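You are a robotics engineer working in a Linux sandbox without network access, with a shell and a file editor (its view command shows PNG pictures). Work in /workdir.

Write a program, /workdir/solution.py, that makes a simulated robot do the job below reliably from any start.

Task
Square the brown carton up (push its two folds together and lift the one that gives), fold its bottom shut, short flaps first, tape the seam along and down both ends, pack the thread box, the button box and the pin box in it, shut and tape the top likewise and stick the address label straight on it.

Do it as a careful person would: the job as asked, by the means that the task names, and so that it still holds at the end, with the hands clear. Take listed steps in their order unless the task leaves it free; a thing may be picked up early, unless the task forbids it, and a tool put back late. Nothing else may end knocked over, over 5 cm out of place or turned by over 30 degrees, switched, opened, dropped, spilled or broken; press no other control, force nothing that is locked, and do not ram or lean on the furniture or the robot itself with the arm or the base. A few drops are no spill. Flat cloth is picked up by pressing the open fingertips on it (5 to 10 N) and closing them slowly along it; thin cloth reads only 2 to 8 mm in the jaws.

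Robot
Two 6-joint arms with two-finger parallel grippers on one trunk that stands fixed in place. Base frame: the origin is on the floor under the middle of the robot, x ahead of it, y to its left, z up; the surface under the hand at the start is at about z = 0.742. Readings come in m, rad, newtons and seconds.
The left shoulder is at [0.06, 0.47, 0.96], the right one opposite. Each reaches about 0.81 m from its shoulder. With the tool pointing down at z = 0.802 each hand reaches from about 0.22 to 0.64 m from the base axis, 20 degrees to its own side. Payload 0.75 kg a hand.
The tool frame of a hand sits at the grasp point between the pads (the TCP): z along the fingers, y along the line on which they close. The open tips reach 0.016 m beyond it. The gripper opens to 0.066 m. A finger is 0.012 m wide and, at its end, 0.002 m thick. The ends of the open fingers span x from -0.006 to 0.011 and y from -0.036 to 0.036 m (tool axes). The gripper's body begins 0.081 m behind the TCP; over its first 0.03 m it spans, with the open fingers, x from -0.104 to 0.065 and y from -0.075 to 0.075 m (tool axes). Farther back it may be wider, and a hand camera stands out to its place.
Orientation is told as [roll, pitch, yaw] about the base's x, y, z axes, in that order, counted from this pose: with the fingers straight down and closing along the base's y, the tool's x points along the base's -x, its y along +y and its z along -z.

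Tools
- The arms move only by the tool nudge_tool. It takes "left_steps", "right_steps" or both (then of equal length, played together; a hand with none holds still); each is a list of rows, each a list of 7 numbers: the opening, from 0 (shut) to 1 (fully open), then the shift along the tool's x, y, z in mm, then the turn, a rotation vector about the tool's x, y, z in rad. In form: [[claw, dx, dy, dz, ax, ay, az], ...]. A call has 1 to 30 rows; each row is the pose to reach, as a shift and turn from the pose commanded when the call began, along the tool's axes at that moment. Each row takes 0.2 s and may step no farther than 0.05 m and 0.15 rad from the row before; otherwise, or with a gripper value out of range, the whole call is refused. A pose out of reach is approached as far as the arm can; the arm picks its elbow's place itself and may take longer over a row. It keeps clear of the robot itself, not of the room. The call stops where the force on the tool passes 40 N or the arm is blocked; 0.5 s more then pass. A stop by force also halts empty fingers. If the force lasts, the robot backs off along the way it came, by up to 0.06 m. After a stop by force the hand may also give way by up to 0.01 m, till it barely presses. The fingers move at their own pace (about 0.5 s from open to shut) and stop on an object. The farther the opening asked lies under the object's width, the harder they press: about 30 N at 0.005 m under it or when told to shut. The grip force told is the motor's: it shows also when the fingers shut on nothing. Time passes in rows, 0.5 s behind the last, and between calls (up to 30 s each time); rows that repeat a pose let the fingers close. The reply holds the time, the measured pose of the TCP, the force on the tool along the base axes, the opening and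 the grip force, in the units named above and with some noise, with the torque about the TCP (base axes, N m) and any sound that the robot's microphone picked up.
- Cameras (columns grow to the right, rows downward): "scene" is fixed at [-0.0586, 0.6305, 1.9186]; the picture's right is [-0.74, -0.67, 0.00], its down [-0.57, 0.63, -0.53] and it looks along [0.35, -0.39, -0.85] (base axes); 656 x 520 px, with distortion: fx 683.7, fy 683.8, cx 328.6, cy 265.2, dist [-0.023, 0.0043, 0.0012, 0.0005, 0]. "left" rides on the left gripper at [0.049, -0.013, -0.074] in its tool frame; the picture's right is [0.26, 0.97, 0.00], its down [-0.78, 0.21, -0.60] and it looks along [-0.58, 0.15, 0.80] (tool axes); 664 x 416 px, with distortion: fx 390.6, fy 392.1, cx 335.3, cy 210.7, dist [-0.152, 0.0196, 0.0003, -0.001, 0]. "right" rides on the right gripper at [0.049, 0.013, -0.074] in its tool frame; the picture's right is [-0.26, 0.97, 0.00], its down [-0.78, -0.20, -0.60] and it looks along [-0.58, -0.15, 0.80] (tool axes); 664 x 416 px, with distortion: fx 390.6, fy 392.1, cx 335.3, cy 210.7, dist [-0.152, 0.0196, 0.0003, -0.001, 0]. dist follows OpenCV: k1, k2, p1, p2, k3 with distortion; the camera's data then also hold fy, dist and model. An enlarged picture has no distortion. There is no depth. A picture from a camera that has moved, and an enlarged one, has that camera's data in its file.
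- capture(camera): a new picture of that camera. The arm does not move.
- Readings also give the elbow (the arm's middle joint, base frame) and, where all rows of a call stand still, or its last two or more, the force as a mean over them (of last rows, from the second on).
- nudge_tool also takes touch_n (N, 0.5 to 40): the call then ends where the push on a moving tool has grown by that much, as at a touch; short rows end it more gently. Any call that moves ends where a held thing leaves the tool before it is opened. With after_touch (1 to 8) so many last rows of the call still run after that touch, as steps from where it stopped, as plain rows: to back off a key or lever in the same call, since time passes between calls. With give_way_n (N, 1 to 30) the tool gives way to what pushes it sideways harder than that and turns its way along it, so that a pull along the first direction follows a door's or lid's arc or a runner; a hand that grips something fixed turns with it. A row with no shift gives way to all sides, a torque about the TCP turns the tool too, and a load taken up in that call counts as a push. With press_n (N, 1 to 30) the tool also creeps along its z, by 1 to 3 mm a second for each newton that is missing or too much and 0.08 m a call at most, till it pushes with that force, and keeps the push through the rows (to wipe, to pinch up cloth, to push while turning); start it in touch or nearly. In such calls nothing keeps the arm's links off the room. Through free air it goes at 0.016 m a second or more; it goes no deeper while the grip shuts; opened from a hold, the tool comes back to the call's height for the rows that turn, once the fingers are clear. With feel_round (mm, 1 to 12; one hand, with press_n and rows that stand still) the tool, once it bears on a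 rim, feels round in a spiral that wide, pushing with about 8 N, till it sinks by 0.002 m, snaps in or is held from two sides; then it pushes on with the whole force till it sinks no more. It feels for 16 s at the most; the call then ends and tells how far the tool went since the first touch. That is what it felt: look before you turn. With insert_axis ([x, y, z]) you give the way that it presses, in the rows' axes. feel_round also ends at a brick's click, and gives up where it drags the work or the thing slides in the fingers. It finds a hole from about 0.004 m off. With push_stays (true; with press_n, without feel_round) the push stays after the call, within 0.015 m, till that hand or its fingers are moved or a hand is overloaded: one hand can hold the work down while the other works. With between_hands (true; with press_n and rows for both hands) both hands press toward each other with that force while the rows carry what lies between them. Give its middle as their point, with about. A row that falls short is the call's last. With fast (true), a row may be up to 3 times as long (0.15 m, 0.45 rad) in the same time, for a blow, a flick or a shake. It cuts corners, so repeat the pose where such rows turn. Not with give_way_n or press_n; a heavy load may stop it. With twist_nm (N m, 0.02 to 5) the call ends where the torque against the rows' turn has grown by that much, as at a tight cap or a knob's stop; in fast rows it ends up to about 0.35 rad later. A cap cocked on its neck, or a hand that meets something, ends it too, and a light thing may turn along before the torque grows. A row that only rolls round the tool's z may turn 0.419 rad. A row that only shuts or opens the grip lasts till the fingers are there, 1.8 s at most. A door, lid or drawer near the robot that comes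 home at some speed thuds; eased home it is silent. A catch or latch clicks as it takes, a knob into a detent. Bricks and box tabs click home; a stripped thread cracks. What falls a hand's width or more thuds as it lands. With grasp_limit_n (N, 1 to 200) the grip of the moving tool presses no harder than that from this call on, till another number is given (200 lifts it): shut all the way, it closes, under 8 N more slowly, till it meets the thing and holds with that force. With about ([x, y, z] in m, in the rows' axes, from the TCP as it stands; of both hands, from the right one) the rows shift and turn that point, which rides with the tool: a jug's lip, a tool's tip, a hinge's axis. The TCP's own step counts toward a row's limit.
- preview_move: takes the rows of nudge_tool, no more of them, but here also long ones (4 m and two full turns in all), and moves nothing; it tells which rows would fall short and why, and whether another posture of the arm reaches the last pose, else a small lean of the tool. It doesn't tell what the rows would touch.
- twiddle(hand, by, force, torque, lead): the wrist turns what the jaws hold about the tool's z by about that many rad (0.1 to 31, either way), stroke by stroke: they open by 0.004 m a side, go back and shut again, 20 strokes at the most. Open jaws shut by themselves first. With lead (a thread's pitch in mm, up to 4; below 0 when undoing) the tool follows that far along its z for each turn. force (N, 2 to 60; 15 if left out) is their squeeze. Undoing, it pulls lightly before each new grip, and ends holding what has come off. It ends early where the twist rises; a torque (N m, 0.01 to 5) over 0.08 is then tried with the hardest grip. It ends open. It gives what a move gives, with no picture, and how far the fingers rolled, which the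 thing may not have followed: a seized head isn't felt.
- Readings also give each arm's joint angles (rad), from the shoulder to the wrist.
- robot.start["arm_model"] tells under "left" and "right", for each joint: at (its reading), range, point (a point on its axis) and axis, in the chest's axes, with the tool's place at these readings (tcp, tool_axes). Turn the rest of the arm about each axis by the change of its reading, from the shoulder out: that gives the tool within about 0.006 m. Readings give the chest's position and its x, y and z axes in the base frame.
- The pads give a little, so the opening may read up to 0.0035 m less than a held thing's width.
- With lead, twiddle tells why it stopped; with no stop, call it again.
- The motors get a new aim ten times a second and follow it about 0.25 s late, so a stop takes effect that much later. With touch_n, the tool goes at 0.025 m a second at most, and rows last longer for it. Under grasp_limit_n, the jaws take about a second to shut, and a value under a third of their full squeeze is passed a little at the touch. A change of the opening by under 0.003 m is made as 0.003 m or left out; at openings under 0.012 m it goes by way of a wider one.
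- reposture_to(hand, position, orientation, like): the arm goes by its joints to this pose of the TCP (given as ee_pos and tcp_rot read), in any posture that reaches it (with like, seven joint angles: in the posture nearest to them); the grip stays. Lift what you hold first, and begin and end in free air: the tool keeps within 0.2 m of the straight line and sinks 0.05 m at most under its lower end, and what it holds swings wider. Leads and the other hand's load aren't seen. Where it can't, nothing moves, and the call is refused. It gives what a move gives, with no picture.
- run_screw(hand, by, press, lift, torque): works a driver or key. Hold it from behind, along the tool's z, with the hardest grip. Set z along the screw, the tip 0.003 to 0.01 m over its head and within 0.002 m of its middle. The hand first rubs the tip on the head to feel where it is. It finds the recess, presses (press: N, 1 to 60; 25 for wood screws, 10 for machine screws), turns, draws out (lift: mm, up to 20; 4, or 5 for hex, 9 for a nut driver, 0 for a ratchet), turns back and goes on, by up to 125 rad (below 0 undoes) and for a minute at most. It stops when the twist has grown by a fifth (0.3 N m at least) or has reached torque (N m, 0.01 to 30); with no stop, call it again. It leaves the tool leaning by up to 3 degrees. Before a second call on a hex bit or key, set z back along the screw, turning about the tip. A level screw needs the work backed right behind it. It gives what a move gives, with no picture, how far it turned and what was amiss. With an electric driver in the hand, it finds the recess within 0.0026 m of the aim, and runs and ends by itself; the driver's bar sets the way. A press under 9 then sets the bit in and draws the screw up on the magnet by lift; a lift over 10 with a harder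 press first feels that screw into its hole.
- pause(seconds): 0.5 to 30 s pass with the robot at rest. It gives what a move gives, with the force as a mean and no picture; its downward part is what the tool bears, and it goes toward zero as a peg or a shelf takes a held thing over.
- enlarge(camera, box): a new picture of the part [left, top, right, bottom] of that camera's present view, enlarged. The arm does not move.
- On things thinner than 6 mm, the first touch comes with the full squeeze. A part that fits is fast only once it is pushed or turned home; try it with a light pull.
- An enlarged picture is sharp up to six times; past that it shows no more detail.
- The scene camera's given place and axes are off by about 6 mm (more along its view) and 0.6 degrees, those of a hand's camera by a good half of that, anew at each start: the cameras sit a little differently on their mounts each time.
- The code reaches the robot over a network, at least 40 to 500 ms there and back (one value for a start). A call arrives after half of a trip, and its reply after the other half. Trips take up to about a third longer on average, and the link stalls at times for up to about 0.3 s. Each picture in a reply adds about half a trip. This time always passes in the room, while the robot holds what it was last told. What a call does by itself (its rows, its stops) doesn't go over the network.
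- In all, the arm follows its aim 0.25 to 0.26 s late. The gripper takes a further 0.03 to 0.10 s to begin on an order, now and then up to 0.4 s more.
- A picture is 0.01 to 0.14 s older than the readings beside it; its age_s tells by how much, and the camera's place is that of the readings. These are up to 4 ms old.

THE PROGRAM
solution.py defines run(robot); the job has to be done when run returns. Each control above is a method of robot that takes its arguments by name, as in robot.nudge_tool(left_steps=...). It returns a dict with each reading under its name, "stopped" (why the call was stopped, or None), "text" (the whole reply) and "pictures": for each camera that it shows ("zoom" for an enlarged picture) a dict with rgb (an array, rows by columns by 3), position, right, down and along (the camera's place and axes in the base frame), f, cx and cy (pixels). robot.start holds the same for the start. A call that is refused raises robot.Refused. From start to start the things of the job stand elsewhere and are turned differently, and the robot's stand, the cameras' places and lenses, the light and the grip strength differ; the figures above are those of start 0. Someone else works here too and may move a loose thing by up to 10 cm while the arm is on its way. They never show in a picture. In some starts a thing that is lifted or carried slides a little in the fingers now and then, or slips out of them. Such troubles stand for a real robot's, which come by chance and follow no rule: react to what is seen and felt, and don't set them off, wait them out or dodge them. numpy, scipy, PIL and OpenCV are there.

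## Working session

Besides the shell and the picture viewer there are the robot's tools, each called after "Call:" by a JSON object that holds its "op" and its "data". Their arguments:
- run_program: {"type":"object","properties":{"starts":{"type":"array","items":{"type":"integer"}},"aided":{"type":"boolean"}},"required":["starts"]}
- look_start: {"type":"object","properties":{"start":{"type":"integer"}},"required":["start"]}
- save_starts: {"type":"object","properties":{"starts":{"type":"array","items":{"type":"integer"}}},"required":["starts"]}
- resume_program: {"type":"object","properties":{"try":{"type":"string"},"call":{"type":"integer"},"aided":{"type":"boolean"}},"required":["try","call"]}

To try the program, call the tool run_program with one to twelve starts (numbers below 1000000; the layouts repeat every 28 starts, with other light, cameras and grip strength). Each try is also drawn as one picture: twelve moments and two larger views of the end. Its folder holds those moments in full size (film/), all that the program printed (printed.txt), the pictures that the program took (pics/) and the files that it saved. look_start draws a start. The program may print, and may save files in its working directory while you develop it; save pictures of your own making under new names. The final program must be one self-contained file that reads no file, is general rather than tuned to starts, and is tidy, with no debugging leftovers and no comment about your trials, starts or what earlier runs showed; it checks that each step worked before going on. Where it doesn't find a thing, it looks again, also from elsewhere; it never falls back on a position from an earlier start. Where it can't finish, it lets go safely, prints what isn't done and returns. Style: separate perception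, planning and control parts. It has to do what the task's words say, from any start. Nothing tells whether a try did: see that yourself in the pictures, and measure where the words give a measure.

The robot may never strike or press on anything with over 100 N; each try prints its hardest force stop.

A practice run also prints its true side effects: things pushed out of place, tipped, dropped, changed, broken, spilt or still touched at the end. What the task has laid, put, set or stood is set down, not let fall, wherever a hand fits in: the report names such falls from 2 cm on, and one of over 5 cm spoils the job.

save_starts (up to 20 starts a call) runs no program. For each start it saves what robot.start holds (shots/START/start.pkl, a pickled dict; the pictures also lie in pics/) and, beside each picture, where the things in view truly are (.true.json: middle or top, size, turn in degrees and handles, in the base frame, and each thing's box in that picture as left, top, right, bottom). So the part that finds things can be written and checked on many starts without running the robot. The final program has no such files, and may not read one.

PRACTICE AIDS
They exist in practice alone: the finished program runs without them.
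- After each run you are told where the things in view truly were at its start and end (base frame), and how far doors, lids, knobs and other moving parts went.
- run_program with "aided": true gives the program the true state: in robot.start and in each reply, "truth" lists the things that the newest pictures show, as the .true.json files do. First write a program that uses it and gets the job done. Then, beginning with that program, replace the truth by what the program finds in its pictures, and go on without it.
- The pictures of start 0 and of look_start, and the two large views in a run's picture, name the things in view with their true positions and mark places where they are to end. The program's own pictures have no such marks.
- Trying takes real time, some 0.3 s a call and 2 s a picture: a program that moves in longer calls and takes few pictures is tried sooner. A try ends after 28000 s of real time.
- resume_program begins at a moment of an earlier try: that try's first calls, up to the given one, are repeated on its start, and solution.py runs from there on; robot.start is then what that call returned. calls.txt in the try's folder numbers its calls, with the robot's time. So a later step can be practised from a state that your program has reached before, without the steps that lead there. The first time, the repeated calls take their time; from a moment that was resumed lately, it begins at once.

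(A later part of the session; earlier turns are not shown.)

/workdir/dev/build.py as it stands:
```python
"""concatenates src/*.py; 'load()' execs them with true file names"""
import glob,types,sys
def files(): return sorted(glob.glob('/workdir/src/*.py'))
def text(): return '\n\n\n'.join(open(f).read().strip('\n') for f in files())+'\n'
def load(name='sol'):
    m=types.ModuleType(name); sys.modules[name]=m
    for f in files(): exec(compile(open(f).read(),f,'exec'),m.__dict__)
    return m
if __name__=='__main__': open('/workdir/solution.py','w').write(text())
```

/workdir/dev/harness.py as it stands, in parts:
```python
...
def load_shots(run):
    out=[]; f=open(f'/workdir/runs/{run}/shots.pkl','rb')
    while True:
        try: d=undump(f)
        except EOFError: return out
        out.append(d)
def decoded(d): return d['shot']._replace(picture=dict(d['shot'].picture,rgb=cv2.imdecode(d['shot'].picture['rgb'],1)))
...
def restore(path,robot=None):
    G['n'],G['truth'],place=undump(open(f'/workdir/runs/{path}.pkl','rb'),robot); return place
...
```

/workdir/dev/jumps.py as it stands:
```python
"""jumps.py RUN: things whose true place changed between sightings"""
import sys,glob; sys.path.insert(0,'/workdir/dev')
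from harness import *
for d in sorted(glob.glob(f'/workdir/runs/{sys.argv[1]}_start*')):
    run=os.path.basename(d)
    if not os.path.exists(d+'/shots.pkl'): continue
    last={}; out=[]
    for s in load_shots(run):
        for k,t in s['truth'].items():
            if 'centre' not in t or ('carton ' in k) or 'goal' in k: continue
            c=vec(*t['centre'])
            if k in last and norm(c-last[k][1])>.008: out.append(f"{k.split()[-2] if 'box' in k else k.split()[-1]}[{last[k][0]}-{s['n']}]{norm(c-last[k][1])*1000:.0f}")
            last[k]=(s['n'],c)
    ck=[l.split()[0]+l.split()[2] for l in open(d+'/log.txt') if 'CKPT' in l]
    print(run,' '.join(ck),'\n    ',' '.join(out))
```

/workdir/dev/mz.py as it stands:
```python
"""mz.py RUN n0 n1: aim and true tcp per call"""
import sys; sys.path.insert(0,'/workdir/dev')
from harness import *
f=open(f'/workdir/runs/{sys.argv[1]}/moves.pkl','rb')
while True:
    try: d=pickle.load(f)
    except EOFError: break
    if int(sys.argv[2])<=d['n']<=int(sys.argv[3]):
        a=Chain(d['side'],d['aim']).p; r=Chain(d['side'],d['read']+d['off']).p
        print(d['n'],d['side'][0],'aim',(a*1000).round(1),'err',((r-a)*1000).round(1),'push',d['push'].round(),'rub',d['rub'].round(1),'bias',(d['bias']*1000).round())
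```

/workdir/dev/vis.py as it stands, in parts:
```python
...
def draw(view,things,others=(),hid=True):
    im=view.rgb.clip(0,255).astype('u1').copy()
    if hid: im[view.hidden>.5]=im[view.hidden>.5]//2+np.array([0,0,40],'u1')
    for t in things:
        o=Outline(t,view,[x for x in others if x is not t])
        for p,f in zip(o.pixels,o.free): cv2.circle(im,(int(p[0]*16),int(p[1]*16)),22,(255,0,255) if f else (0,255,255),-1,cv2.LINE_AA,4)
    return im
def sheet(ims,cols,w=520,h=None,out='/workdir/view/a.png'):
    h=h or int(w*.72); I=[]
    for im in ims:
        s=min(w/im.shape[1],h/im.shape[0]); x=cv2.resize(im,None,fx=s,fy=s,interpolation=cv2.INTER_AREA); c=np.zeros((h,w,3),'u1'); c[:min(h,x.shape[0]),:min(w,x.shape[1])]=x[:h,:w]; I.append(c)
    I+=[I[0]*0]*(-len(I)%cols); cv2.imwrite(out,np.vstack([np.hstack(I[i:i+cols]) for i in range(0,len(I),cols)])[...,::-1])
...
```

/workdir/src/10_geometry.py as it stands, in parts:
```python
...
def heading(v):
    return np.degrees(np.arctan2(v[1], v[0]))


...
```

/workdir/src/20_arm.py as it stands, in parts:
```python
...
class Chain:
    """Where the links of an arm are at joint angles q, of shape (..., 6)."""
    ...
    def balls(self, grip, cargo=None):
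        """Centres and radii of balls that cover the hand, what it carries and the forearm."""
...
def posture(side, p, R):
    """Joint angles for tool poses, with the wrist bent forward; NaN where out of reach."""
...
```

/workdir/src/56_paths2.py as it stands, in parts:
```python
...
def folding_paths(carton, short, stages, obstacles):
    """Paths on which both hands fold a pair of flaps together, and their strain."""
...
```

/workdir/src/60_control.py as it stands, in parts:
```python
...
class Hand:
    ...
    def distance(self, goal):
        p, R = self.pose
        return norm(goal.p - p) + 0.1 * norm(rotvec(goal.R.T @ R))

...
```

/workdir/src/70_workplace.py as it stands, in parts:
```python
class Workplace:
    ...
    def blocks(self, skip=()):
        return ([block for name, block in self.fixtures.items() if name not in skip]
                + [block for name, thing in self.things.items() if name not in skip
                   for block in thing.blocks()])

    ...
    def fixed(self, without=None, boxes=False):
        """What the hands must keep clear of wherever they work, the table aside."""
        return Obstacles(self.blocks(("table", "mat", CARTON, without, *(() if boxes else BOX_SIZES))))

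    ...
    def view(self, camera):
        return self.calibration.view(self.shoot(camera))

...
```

View /workdir/view/a.png

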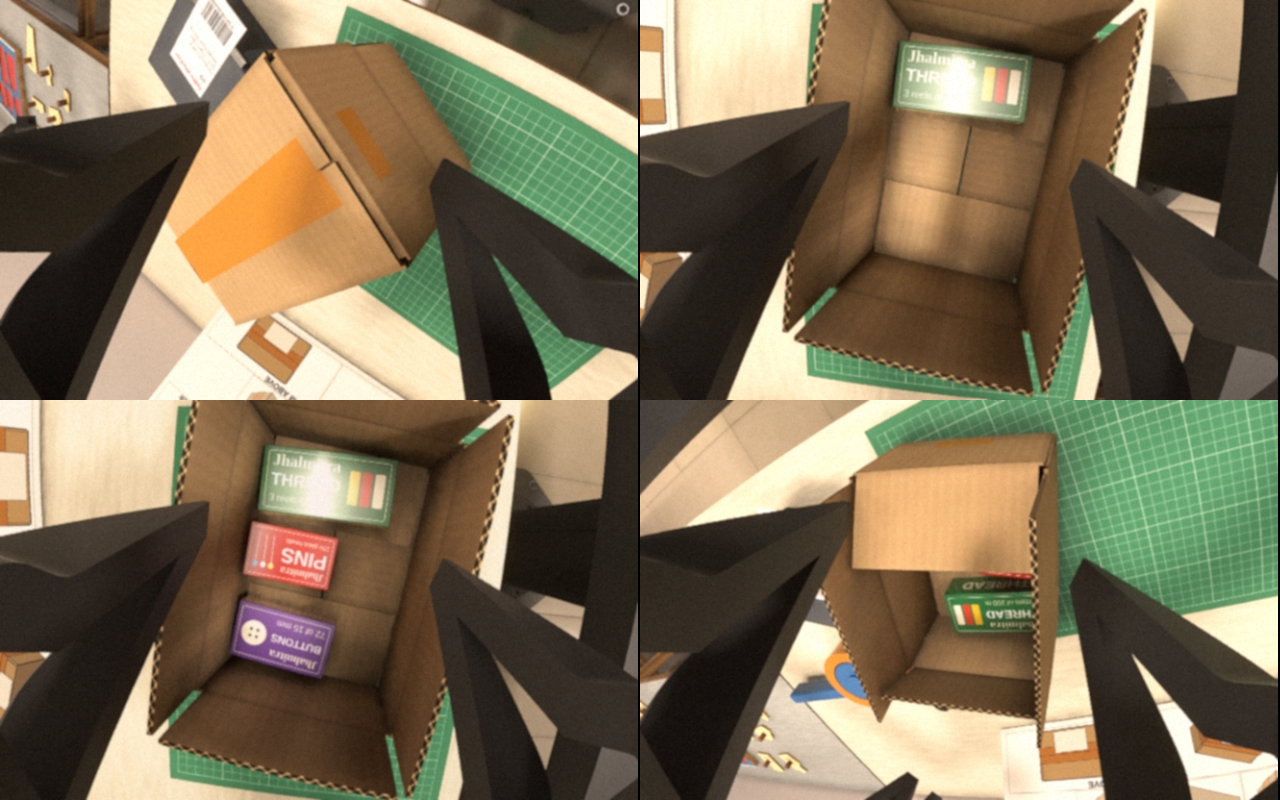

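```bash
cd /workdir; python3 dev/mz.py 076_start13 574 576 | cut -c1-90;  python3 dev/mz.py 076_start13 596 598 | cut -c1-90; python3 - <<'E'
import sys; sys.path.insert(0,'/workdir/dev')
from harness import *
for ck in ('076_start13/8','074_start0/8','076_start13/3'):
    p=restore(ck); c=p.things[CARTON]; B=c.blocks()
    paths,cost=folding_paths(c,True,SHORT_FOLD,p.fixed()); print(ck,c.centre,heading(c.u))
    for side in SIDES:
        for st,g in list(zip(SHORT_FOLD,paths[side]))[3::2]:
            ch=Chain(side,posture(side,g.p,g.R)); ce,r=ch.balls(g.grip)
            d=np.array([B[i].distance(ce)-r for i in (4,6)]); k=np.unravel_index(d.argmin(),d.shape)
            print(' ',side[0],st[0],'z',(c.R.T@g.R[:,2]).round(2),'x',(c.R.T@g.R[:,0]).round(2),'gap',round(d.min()*1000),k[0],k[1],'fixed',round(p.fixed().gap(ce,r)*1000),'q',posture(side,g.p,g.R).round(1))
E
```

```text
574 l aim [319.3  23.6 944.8] err [ 1.4 -0.5  0.8] push [0. 0. 0.] rub [ 1.  1. -1.  1.  1
574 r aim [514.1 -52.5 941. ] err [-2.2  2.8 -2.4] push [0. 0. 0.] rub [ 1. -1.  1.  1. -1
575 l aim [319.3  23.6 944.8] err [ 0.8 -0.7  0.6] push [0. 0. 0.] rub [ 1. -1.  1. -1. -1
575 r aim [514.1 -52.5 941. ] err [ 2.6 -3.4  0.8] push [0. 0. 0.] rub [-1.  1. -1. -1.  1
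596 r aim [516.2 -41.6 940.3] err [-0.3 -0.3 -3.2] push [0. 0. 0.] rub [-1. -1.  1. -1. -1
597 r aim [516.2 -41.6 940.3] err [ 0.6  0.1 -0.2] push [0. 0. 0.] rub [-1.  1. -1.  1.  1
076_start13/8 [ 0.4124 -0.0326  0.7917] -18.96469643458467
  l 20 z [ 0.37 -0.   -0.93] x [-0. -1. -0.] gap 33 1 8 fixed 143 q [-1.1  0.5  1.4  0.3  1.  -2.5]
  l 70 z [ 0.37 -0.   -0.93] x [-0. -1. -0.] gap 23 1 9 fixed 130 q [-1.1  0.6  1.3  0.3  0.9 -2.5]
  l 115 z [ 0.34 -0.   -0.94] x [-0. -1. -0.] gap 4 1 22 fixed 91 q [-1.1  0.6  1.4  0.3  0.9 -2.5]
  l 160 z [ 0.21  0.   -0.98] x [-0. -1. -0.] gap -3 1 22 fixed 79 q [-1.1  0.7  1.4  0.2  0.9 -2.4]
  r 20 z [-0.27  0.36 -0.89] x [-0.04 -0.93 -0.36] gap 37 0 20 fixed 147 q [ 0.7  0.9  0.8  0.4  1.4 -0.7]
  r 70 z [-0.32  0.28 -0.91] x [-0.03 -0.96 -0.29] gap 13 0 20 fixed 124 q [ 0.7  0.9  0.8  0.4  1.4 -0.6]
  r 115 z [-0.27  0.29 -0.92] x [-0.03 -0.95 -0.3 ] gap -4 0 20 fixed 93 q [ 0.7  1.   0.8  0.4  1.3 -0.7]
  r 160 z [-0.14  0.29 -0.95] x [-0.02 -0.96 -0.29] gap -3 0 20 fixed 84 q [ 0.7  1.   0.8  0.3  1.2 -0.7]
074_start0/8 [ 0.4071 -0.0555  0.7917] -23.60370899925503
  l 20 z [ 0.37 -0.   -0.93] x [-0. -1. -0.] gap 32 1 8 fixed 143 q [-1.1  0.6  1.3  0.3  1.  -2.4]
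  l 70 z [ 0.37 -0.   -0.93] x [-0. -1. -0.] gap 22 1 9 fixed 130 q [-1.1  0.7  1.2  0.3  1.  -2.4]
  l 115 z [ 0.34 -0.   -0.94] x [-0. -1. -0.] gap 4 1 22 fixed 91 q [-1.1  0.7  1.3  0.3  0.9 -2.4]
  l 160 z [ 0.21 -0.   -0.98] x [-0. -1. -0.] gap -3 1 22 fixed 79 q [-1.1  0.7  1.3  0.2  0.9 -2.3]
  r 20 z [-0.34  0.24 -0.91] x [-0.02 -0.97 -0.25] gap 41 1 2 fixed 144 q [ 0.6  0.9  0.8  0.4  1.5 -0.6]
  r 70 z [-0.37  0.18 -0.91] x [ 0.   -0.98 -0.19] gap 23 0 20 fixed 127 q [ 0.7  0.9  0.8  0.4  1.5 -0.6]
  r 115 z [-0.34  0.18 -0.92] x [ 0.   -0.98 -0.19] gap 5 0 20 fixed 93 q [ 0.6  1.   0.7  0.4  1.4 -0.6]
  r 160 z [-0.21  0.19 -0.96] x [ 0.   -0.98 -0.19] gap 5 0 20 fixed 82 q [ 0.6  1.   0.8  0.3  1.3 -0.6]
076_start13/3 [ 0.4015 -0.0367  0.8612] -29.023871328283168
  l 20 z [ 0.37  0.   -0.93] x [-0. -1. -0.] gap 34 1 8 fixed 195 q [-1.1  0.4  1.3  0.2  1.1 -2.2]
  l 70 z [ 0.37  0.   -0.93] x [-0. -1. -0.] gap 23 1 9 fixed 175 q [-1.   0.5  1.3  0.2  1.  -2.2]
  l 115 z [ 0.34 -0.   -0.94] x [-0. -1. -0.] gap 4 1 22 fixed 145 q [-1.1  0.5  1.4  0.2  0.9 -2.2]
  l 160 z [ 0.21 -0.   -0.98] x [-0. -1. -0.] gap -2 1 22 fixed 135 q [-1.1  0.5  1.4  0.1  1.  -2.2]
  r 20 z [-0.33  0.3  -0.89] x [-0.03 -0.95 -0.31] gap 43 0 20 fixed 184 q [ 0.6  0.8  0.7  0.4  1.5 -0.4]
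  r 70 z [-0.36  0.23 -0.9 ] x [-0.02 -0.97 -0.24] gap 18 0 20 fixed 162 q [ 0.7  0.8  0.8  0.4  1.5 -0.4]
  r 115 z [-0.33  0.21 -0.92] x [-0.01 -0.98 -0.22] gap 4 0 20 fixed 141 q [ 0.7  0.9  0.7  0.4  1.5 -0.5]
  r 160 z [-0.2   0.2  -0.96] x [-0.   -0.98 -0.2 ] gap 5 0 20 fixed 132 q [ 0.7  0.9  0.8  0.3  1.4 -0.5]
```

```bash
cd /workdir
sed -n '/CKPT 3/,$p' runs/076_start24/log.txt | sed 's/np.float64//g; s/(array//; s/ltf=1 //' | cut -c1-130 | head -12; python3 - <<'E'
import sys; sys.path.insert(0,'/workdir/dev')
from harness import *
from vis import sheet,draw
S=load_shots('076_start24'); p=restore('076_start24/3')
print([(d['n'],d['shot'].camera[0]) for d in S if 140<=d['n']<=165])
D=[d for d in S if 148<=d['n']<=158][:3]
V=[p.calibration.view(decoded(d)['shot'] if 0 else decoded(d)) for d in D]
c=[d for d in S if d['n']>D[-1]['n']][0]['things'][CARTON]; print(c.joints)
sheet([draw(v,[c]) for v in V],2,w=640,h=440)
E
```

```text
[138] CKPT 3 t=342 real=300 cpu=17
[138] fold 0.22337619749092907
[143] track [ 0.472 -0.052  0.861] -36 [88. -2. -3.  2.  1.] 0.48
[143]    true ([ 0.474, -0.052,  0.861]), -36.0) lw=87 rw=87 ([0.429, -0.109, 0.861], -36.0, 90)
[154] track [ 0.47  -0.053  0.861] -37 [90. -3. 44.  1. 85.] 0.46
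[154]    true ([ 0.473, -0.053,  0.861]), -37.0) lbf=87 lw=90 rbf=88 rw=90 ([0.43, -0.111, 0.861], -37.0, 90)
[154] fold 0.2009167723982239
[159] track [ 0.47  -0.053  0.861] -37 [91. -2. 47.  2. 86.] 0.5
[159]    true ([ 0.473, -0.053,  0.861]), -37.0) lbf=87 lw=90 rbf=88 rw=90 ([0.43, -0.111, 0.861], -37.0, 90)
[170] track [ 0.47  -0.056  0.861] -38 [89. -4. 47.  2. 86.] 0.46
[170]    true ([ 0.472, -0.056,  0.861]), -38.0) ftf=1 lbf=88 lw=90 rbf=88 rw=90 ([0.428, -0.113, 0.861], -38.0, 90)
[170] fold 0.17960800000145055
[(141, 's'), (142, 'l'), (143, 'r'), (151, 'l'), (153, 'r'), (154, 's'), (157, 's'), (158, 'l'), (159, 'r')]
[90.4053 -3.4338 43.9403  1.492  85.1401  0.      0.      0.      0.    ]
```

View /workdir/view/a.png

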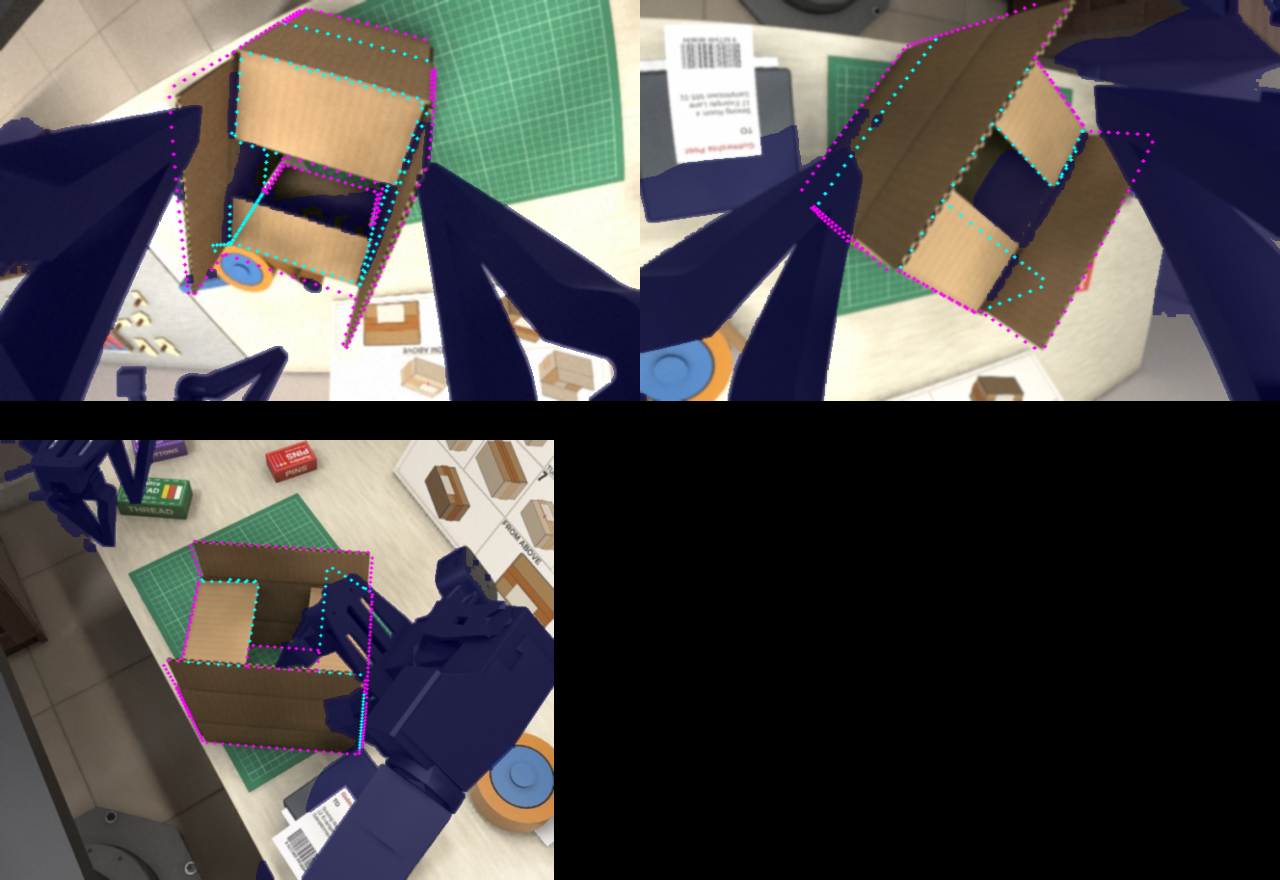

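```bash
cd /workdir; ls; ls src dev; wc -l src/*
```

```text
dev
pics
runs
shots
solution.py
src
start0
view
dev:
L
S
T
V
__pycache__
build.py
cal1.py
cal15.pkl
cal2.py
exp_label.py
fake.py
fake2.py
fitfr.py
fitk.py
harness.py
jumps.py
last.sh
layouts.py
lib.py
mats.pkl
model.py
mont.py
moves.py
mv.py
mz.py
packopt.py
plan.py
rect.py
shots.py
steps.py
tab.py
vis.py

src:
10_geometry.py
20_arm.py
30_vision.py
35_shapes.py
40_calibration.py
50_planning.py
55_paths.py
56_paths2.py
60_control.py
70_workplace.py
80_survey.py
82_square.py
84_close.py
86_pack.py
90_run.py
   134 src/10_geometry.py
   137 src/20_arm.py
   431 src/30_vision.py
   272 src/35_shapes.py
    87 src/40_calibration.py
   195 src/50_planning.py
   205 src/55_paths.py
   298 src/56_paths2.py
   259 src/60_control.py
   103 src/70_workplace.py
   104 src/80_survey.py
   201 src/82_square.py
   171 src/84_close.py
   132 src/86_pack.py
   120 src/90_run.py
  2849 total
```

```bash
cd /workdir; cat dev/build.py; cat dev/harness.py; cat dev/S; cat solution.py
```

```text
"""concatenates src/*.py; 'load()' execs them with true file names"""
import glob,types,sys
def files(): return sorted(glob.glob('/workdir/src/*.py'))
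def text(): return '\n\n\n'.join(open(f).read().strip('\n') for f in files())+'\n'
def load(name='sol'):
    m=types.ModuleType(name); sys.modules[name]=m
    for f in files(): exec(compile(open(f).read(),f,'exec'),m.__dict__)
    return m
if __name__=='__main__': open('/workdir/solution.py','w').write(text())
"""dev wrapper: logs, stores every shot with truth, checkpoints. solution.py: from harness import *; def run(robot): play(robot,[steps],ckpt)"""
import sys,os,io,pickle,time,traceback; sys.path.insert(0,'/workdir/dev')
import build; sol=build.load()
from sol import *
np.set_printoptions(precision=4,suppress=True,linewidth=220)
LOG=None; G=dict(n=0,truth={},t0=time.time(),place=None)
def log(*a):
    global LOG
    LOG=LOG or open('log.txt','a',buffering=1); print(f"[{G['n']}]",*a,file=LOG)
sol.print=log
def shapes():
    d={k:v for k,v in vars(sol).items() if isinstance(v,Shape)}; d.update(BOX_SHAPES); return d
def dump(o,f):
    ids={id(v):k for k,v in shapes().items()}
    class P(pickle.Pickler):
        def persistent_id(s,x): return 'robot' if isinstance(x,Proxy) else ids.get(id(x)) if isinstance(x,Shape) else None
    P(f).dump(o)
def undump(f,robot=None):
    class U(pickle.Unpickler):
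        def persistent_load(s,k): return robot if k=='robot' else shapes()[k]
    return U(f).load()
class Proxy:
    def __init__(s,r): s.r=r; s.start=r.start; s.Refused=r.Refused; G['truth']={t['name']:t for t in r.start.get('truth',[])}
    def __getattr__(s,name):
        if name.startswith('__'): raise AttributeError(name)
        def f(**k):
            try: r=getattr(s.r,name)(**k)
            except s.Refused as e: log('REFUSED',name,str(e)[:150]); raise
            G['n']+=1
            if 'time_s' in r: G['last']=r
            if r.get('pictures'): G['seen']={t['name']:t for t in r.get('truth',[])}; G['truth'].update(G['seen'])
            if r.get('stopped') or 'out of reach' in r.get('text',''): log('!!',r.get('stopped') or [l for l in r['text'].split('\n') if 'out of reach' in l][0][:170])
            if r.get('heard'): log('heard',r['heard'])
            return r
        return f
_shoot=Workplace.shoot
def shoot(s,camera,box=None):
    sh=_shoot(s,camera,box); pic=dict(sh.picture); pic['rgb']=cv2.imencode('.png',pic['rgb'])[1]
    with open('shots.pkl','ab') as f: dump(dict(n=G['n'],shot=sh._replace(picture=pic),truth=G.get('seen',{}),things=dict(s.things),hands={h:s.arms[h].pose for h in SIDES}),f)
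    return sh
Workplace.shoot=shoot
def load_shots(run):
    out=[]; f=open(f'/workdir/runs/{run}/shots.pkl','rb')
    while True:
        try: d=undump(f)
        except EOFError: return out
        out.append(d)
def decoded(d): return d['shot']._replace(picture=dict(d['shot'].picture,rgb=cv2.imdecode(d['shot'].picture['rgb'],1)))
def save(place,name):
    with open(name+'.pkl','wb') as f: dump((G['n'],G['truth'],place),f)
    log('CKPT',name,f"t={G.get('last',{}).get('time_s',0):.0f} real={time.time()-G['t0']:.0f} cpu={time.process_time():.0f}")
def restore(path,robot=None):
    G['n'],G['truth'],place=undump(open(f'/workdir/runs/{path}.pkl','rb'),robot); return place
def show(place,tag='',*hs):
    o=tag
    for h in hs or SIDES:
        H=place.arms[h]; p,R=H.pose; o+=f" |{h[0]} {(p*1000).round().astype(int)} e{np.round((p-H.aim.p)*1000).astype(int)} r{np.round(np.degrees(rotvec(R@H.aim.R.T))).astype(int)} F{H.force.round().astype(int)} g{H.opening*1000:.0f}"
    log(o)
def play(robot,steps,ckpt=None):
    r=Proxy(robot); place=restore(ckpt,r) if ckpt else Workplace(r); G['place']=place
    if ckpt:
        was=[place.arms[h].read[0] for h in SIDES]; place.arms._note(robot.start)
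        if max(norm(place.arms[h].read[0]-w) for h,w in zip(SIDES,was))>.012: log('REPLAY DIVERGED'); return
    for i,s in enumerate(steps):
        try: s(place)
        except Trouble as e: log('TROUBLE',s.__name__,e,[f'{f.name}:{f.lineno}' for f in traceback.extract_tb(e.__traceback__)][1:]); save(place,'trouble'); return
        except Exception: log(traceback.format_exc()[-1200:]); return
        save(place,G.get('names',{}).get(i,s.__name__))
def truth_things():
    import layouts; return layouts.from_truth(G['truth'])
def joints(tag=''):
    T=G.get('seen',{}); c=T.get('brown carton')
    log('   true',tag,' '.join(f"{''.join(w[0] if w!='back' else 'K' for w in n.split()[2:])}={t['now']:.0f}" for n,t in sorted(T.items()) if 'now' in t and 'carton' in n and abs(t['now'])>.9 and 'back wall' not in n),(c['centre'],c['yaw'],c['tilt']) if c else '')
def errors(place):
    T=G['truth']; o=''
    for k,n,off,da in ((CARTON,'brown carton',ZERO,0),(GUN,'blue tape gun',vec(.037,.0075,0),0),(FEEDER,'address label',ZERO,90),*((b,b,ZERO,0) for b in BOX_SIZES)):
        if k in place.things and n in T:
            t=place.things[k]; o+=f" {k.split()[0]} {((t.p-vec(*T[n]['centre'])-turn(Z,T[n]['yaw'])@off)*1000).round().astype(int)[:2]}{wrap(heading(t.R[:,0])-T[n]['yaw']-da,KINDS[k].period):.0f}"
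    log('   errors',o)

def true_carton():
    T=G['truth']; W=[vec(*T[k]['centre']) for k in ('brown carton','brown carton back wall') if k in T]; return (np.mean(W,0).round(3),T['brown carton']['yaw'])
_track=sol.track
def track(*a,**k):
    r=_track(*a,**k); joints(str(true_carton())); return r
sol.track=track
def named(name,f): g=lambda p:f(p); g.__name__=name; return g

def true_gun():
    t=G.get('seen',{}).get('blue tape gun'); return t
_roll=sol.roll
def roll(place,stages,hold=0):
    r=_roll(place,stages,hold); spy(place,stages[-1]); return r
sol.roll=roll
def spy(place,tag):
    c=place.things[CARTON]; H=place.arms[RIGHT]; o=''
    if G.get('spy'):
        place.shoot_closely(H.point(),.1); g=H.held.carried(HOME,H.pose); T=G['seen']
        if 'blue tape gun' in T: t=gun_truth(T['blue tape gun'],g.R); o=f"true {(c.R.T@(t.point(ROLLER)-c.top)*1000).round()} rot {np.degrees(rotvec(g.R.T@t.R)).round(1)} {T.get('brown carton',{}).get('centre')}"
    log('  roll',tag,'at',(c.R.T@(H.point()-c.top)*1000).round(),o,'F',(c.R.T@H.force).round(),'g',round(H.opening*1000,1),'q2',H.q[2].round(2))
_settle=Arms.settle
def settle(s,*sides,**k):
    n=G['n']; e0=[(s[h].point()-s[h].point(s[h].aim[:2]))*1000 for h in sides]; _settle(s,*sides,**k)
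    if G.get('spy'): log('  settle',G['n']-n,[(a.round(),((s[h].point()-s[h].point(s[h].aim[:2]))*1000).round()) for a,h in zip(e0,sides)])
Arms.settle=settle
def gun_truth(t,R):
    c=vec(*t['centre']); h=vec(*t['handles'][0])-c
    def f(x):
        Q=rot(x)@R; g=Q[:,0]
        return np.r_[(Q@[-.094,-.0175,0]-h)/.001,(Q[2,2]-np.cos(np.radians(t['tilt'])))/.01,g@turn(Z,t['yaw'])[:,1]/.01,x/.5]
    Q=rot(least_squares(f,np.zeros(3)).x)@R; return Thing(GUN_SHAPE,c+Q@vec(.037,.0075,0),Q)
_send=Arms._send
def send(s,rows,options):
    before={h:s[h].read_q.copy() for h in rows}
    _send(s,rows,options)
    with open('moves.pkl','ab') as f:
        for h,row in rows.items():
            H=s[h]; qs=[nearest_form(posture(h,c.p,c.R),H.read_q) for c in row[-3:]]
            pickle.dump(dict(n=G['n'],side=h,sent=qs,read=H.read_q,before=before[h],rub=H.rubbing,load=H.load,centre=H.load_centre,push=H.aim.push,bias=H.bias,step=H.in_step,opt=bool(options),off=H.offsets,aim=H.aimed_q),f)
Arms._send=send

ALL=[named(f'{i}',s) for i,(s,_) in enumerate(STEPS)]
def full(robot,ckpt=None,upto=99): play(robot,ALL[int(ckpt.split('/')[1])+1 if ckpt else 0:upto],ckpt)
#!/bin/bash
# S RUN [grep -v extra]: compact summary of all starts of a run
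for d in runs/$1_start*; do echo "== $(basename $d) $(grep CKPT $d/log.txt | tail -1)"; grep 'Trying\|TROUBLE\|!!\|thud\|Error\|REFUSED\|NOT\|DIVERGED\|MOVED\|WRONG\|label on' $d/log.txt | sed 's/np.float64//g; s/; the commanded pose is now the measured one//' | cut -c1-170 | tail -${2:-8}; done
import sys; sys.path.insert(0,'/workdir/dev')
from harness import *
def exp(place):
    arms=place.arms
    for rises in ((.0015,.006),(.003,.005),(.003,.0075)):
        locate(place,CARTON,carton_views(place)); carton=place.things[CARTON]
        ready=at_folds(carton,2,0,0,24,.007)
        place.take_places({s:g.by(.05*Z) for s,g in ready.items()})
        feel_for_folds(place,dict(zip(SIDES,rises)))
        left,right,u=arms[LEFT].aim,arms[RIGHT].aim,carton.u
        log('rises',rises); done=[]
        for F,lift in ((5,0),(9,.003),(12,.007),(14,.012),(14,.012),(16,.012),(18,.012),(20,.012),(22,.012)):
            st={LEFT:left.by(push=F*u),RIGHT:right.by(lift*Z,push=-F*u)}
            try: arms.move(st,step=.002,hold=3)
            except Trouble as e: log(e); break
            place.shoot_closely(arms[RIGHT].tips,.05); T=G['seen']
            lw=[t['now'] for n,t in T.items() if 'now' in t and ('left wall' in n or 'right wall' in n)]
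            log(F,lift,'span',round(norm(arms[RIGHT].tips-arms[LEFT].tips),4),lw,'dz',[(round((arms[s].pose[0][2]-g.p[2])*1000,1)) for s,g in ((LEFT,left),(RIGHT,right))],'F',[round(arms[s].force@u) for s in SIDES])
            if lw and lw[0]>6: break
        arms.move(both([{LEFT:left.by(push=5*u),RIGHT:right.by(push=-5*u)},{LEFT:left,RIGHT:right}]),step=.004)
        for s in SIDES: place.withdraw(s)
def run(robot): play(robot,[lay_out,exp],'076_start7/1')
```

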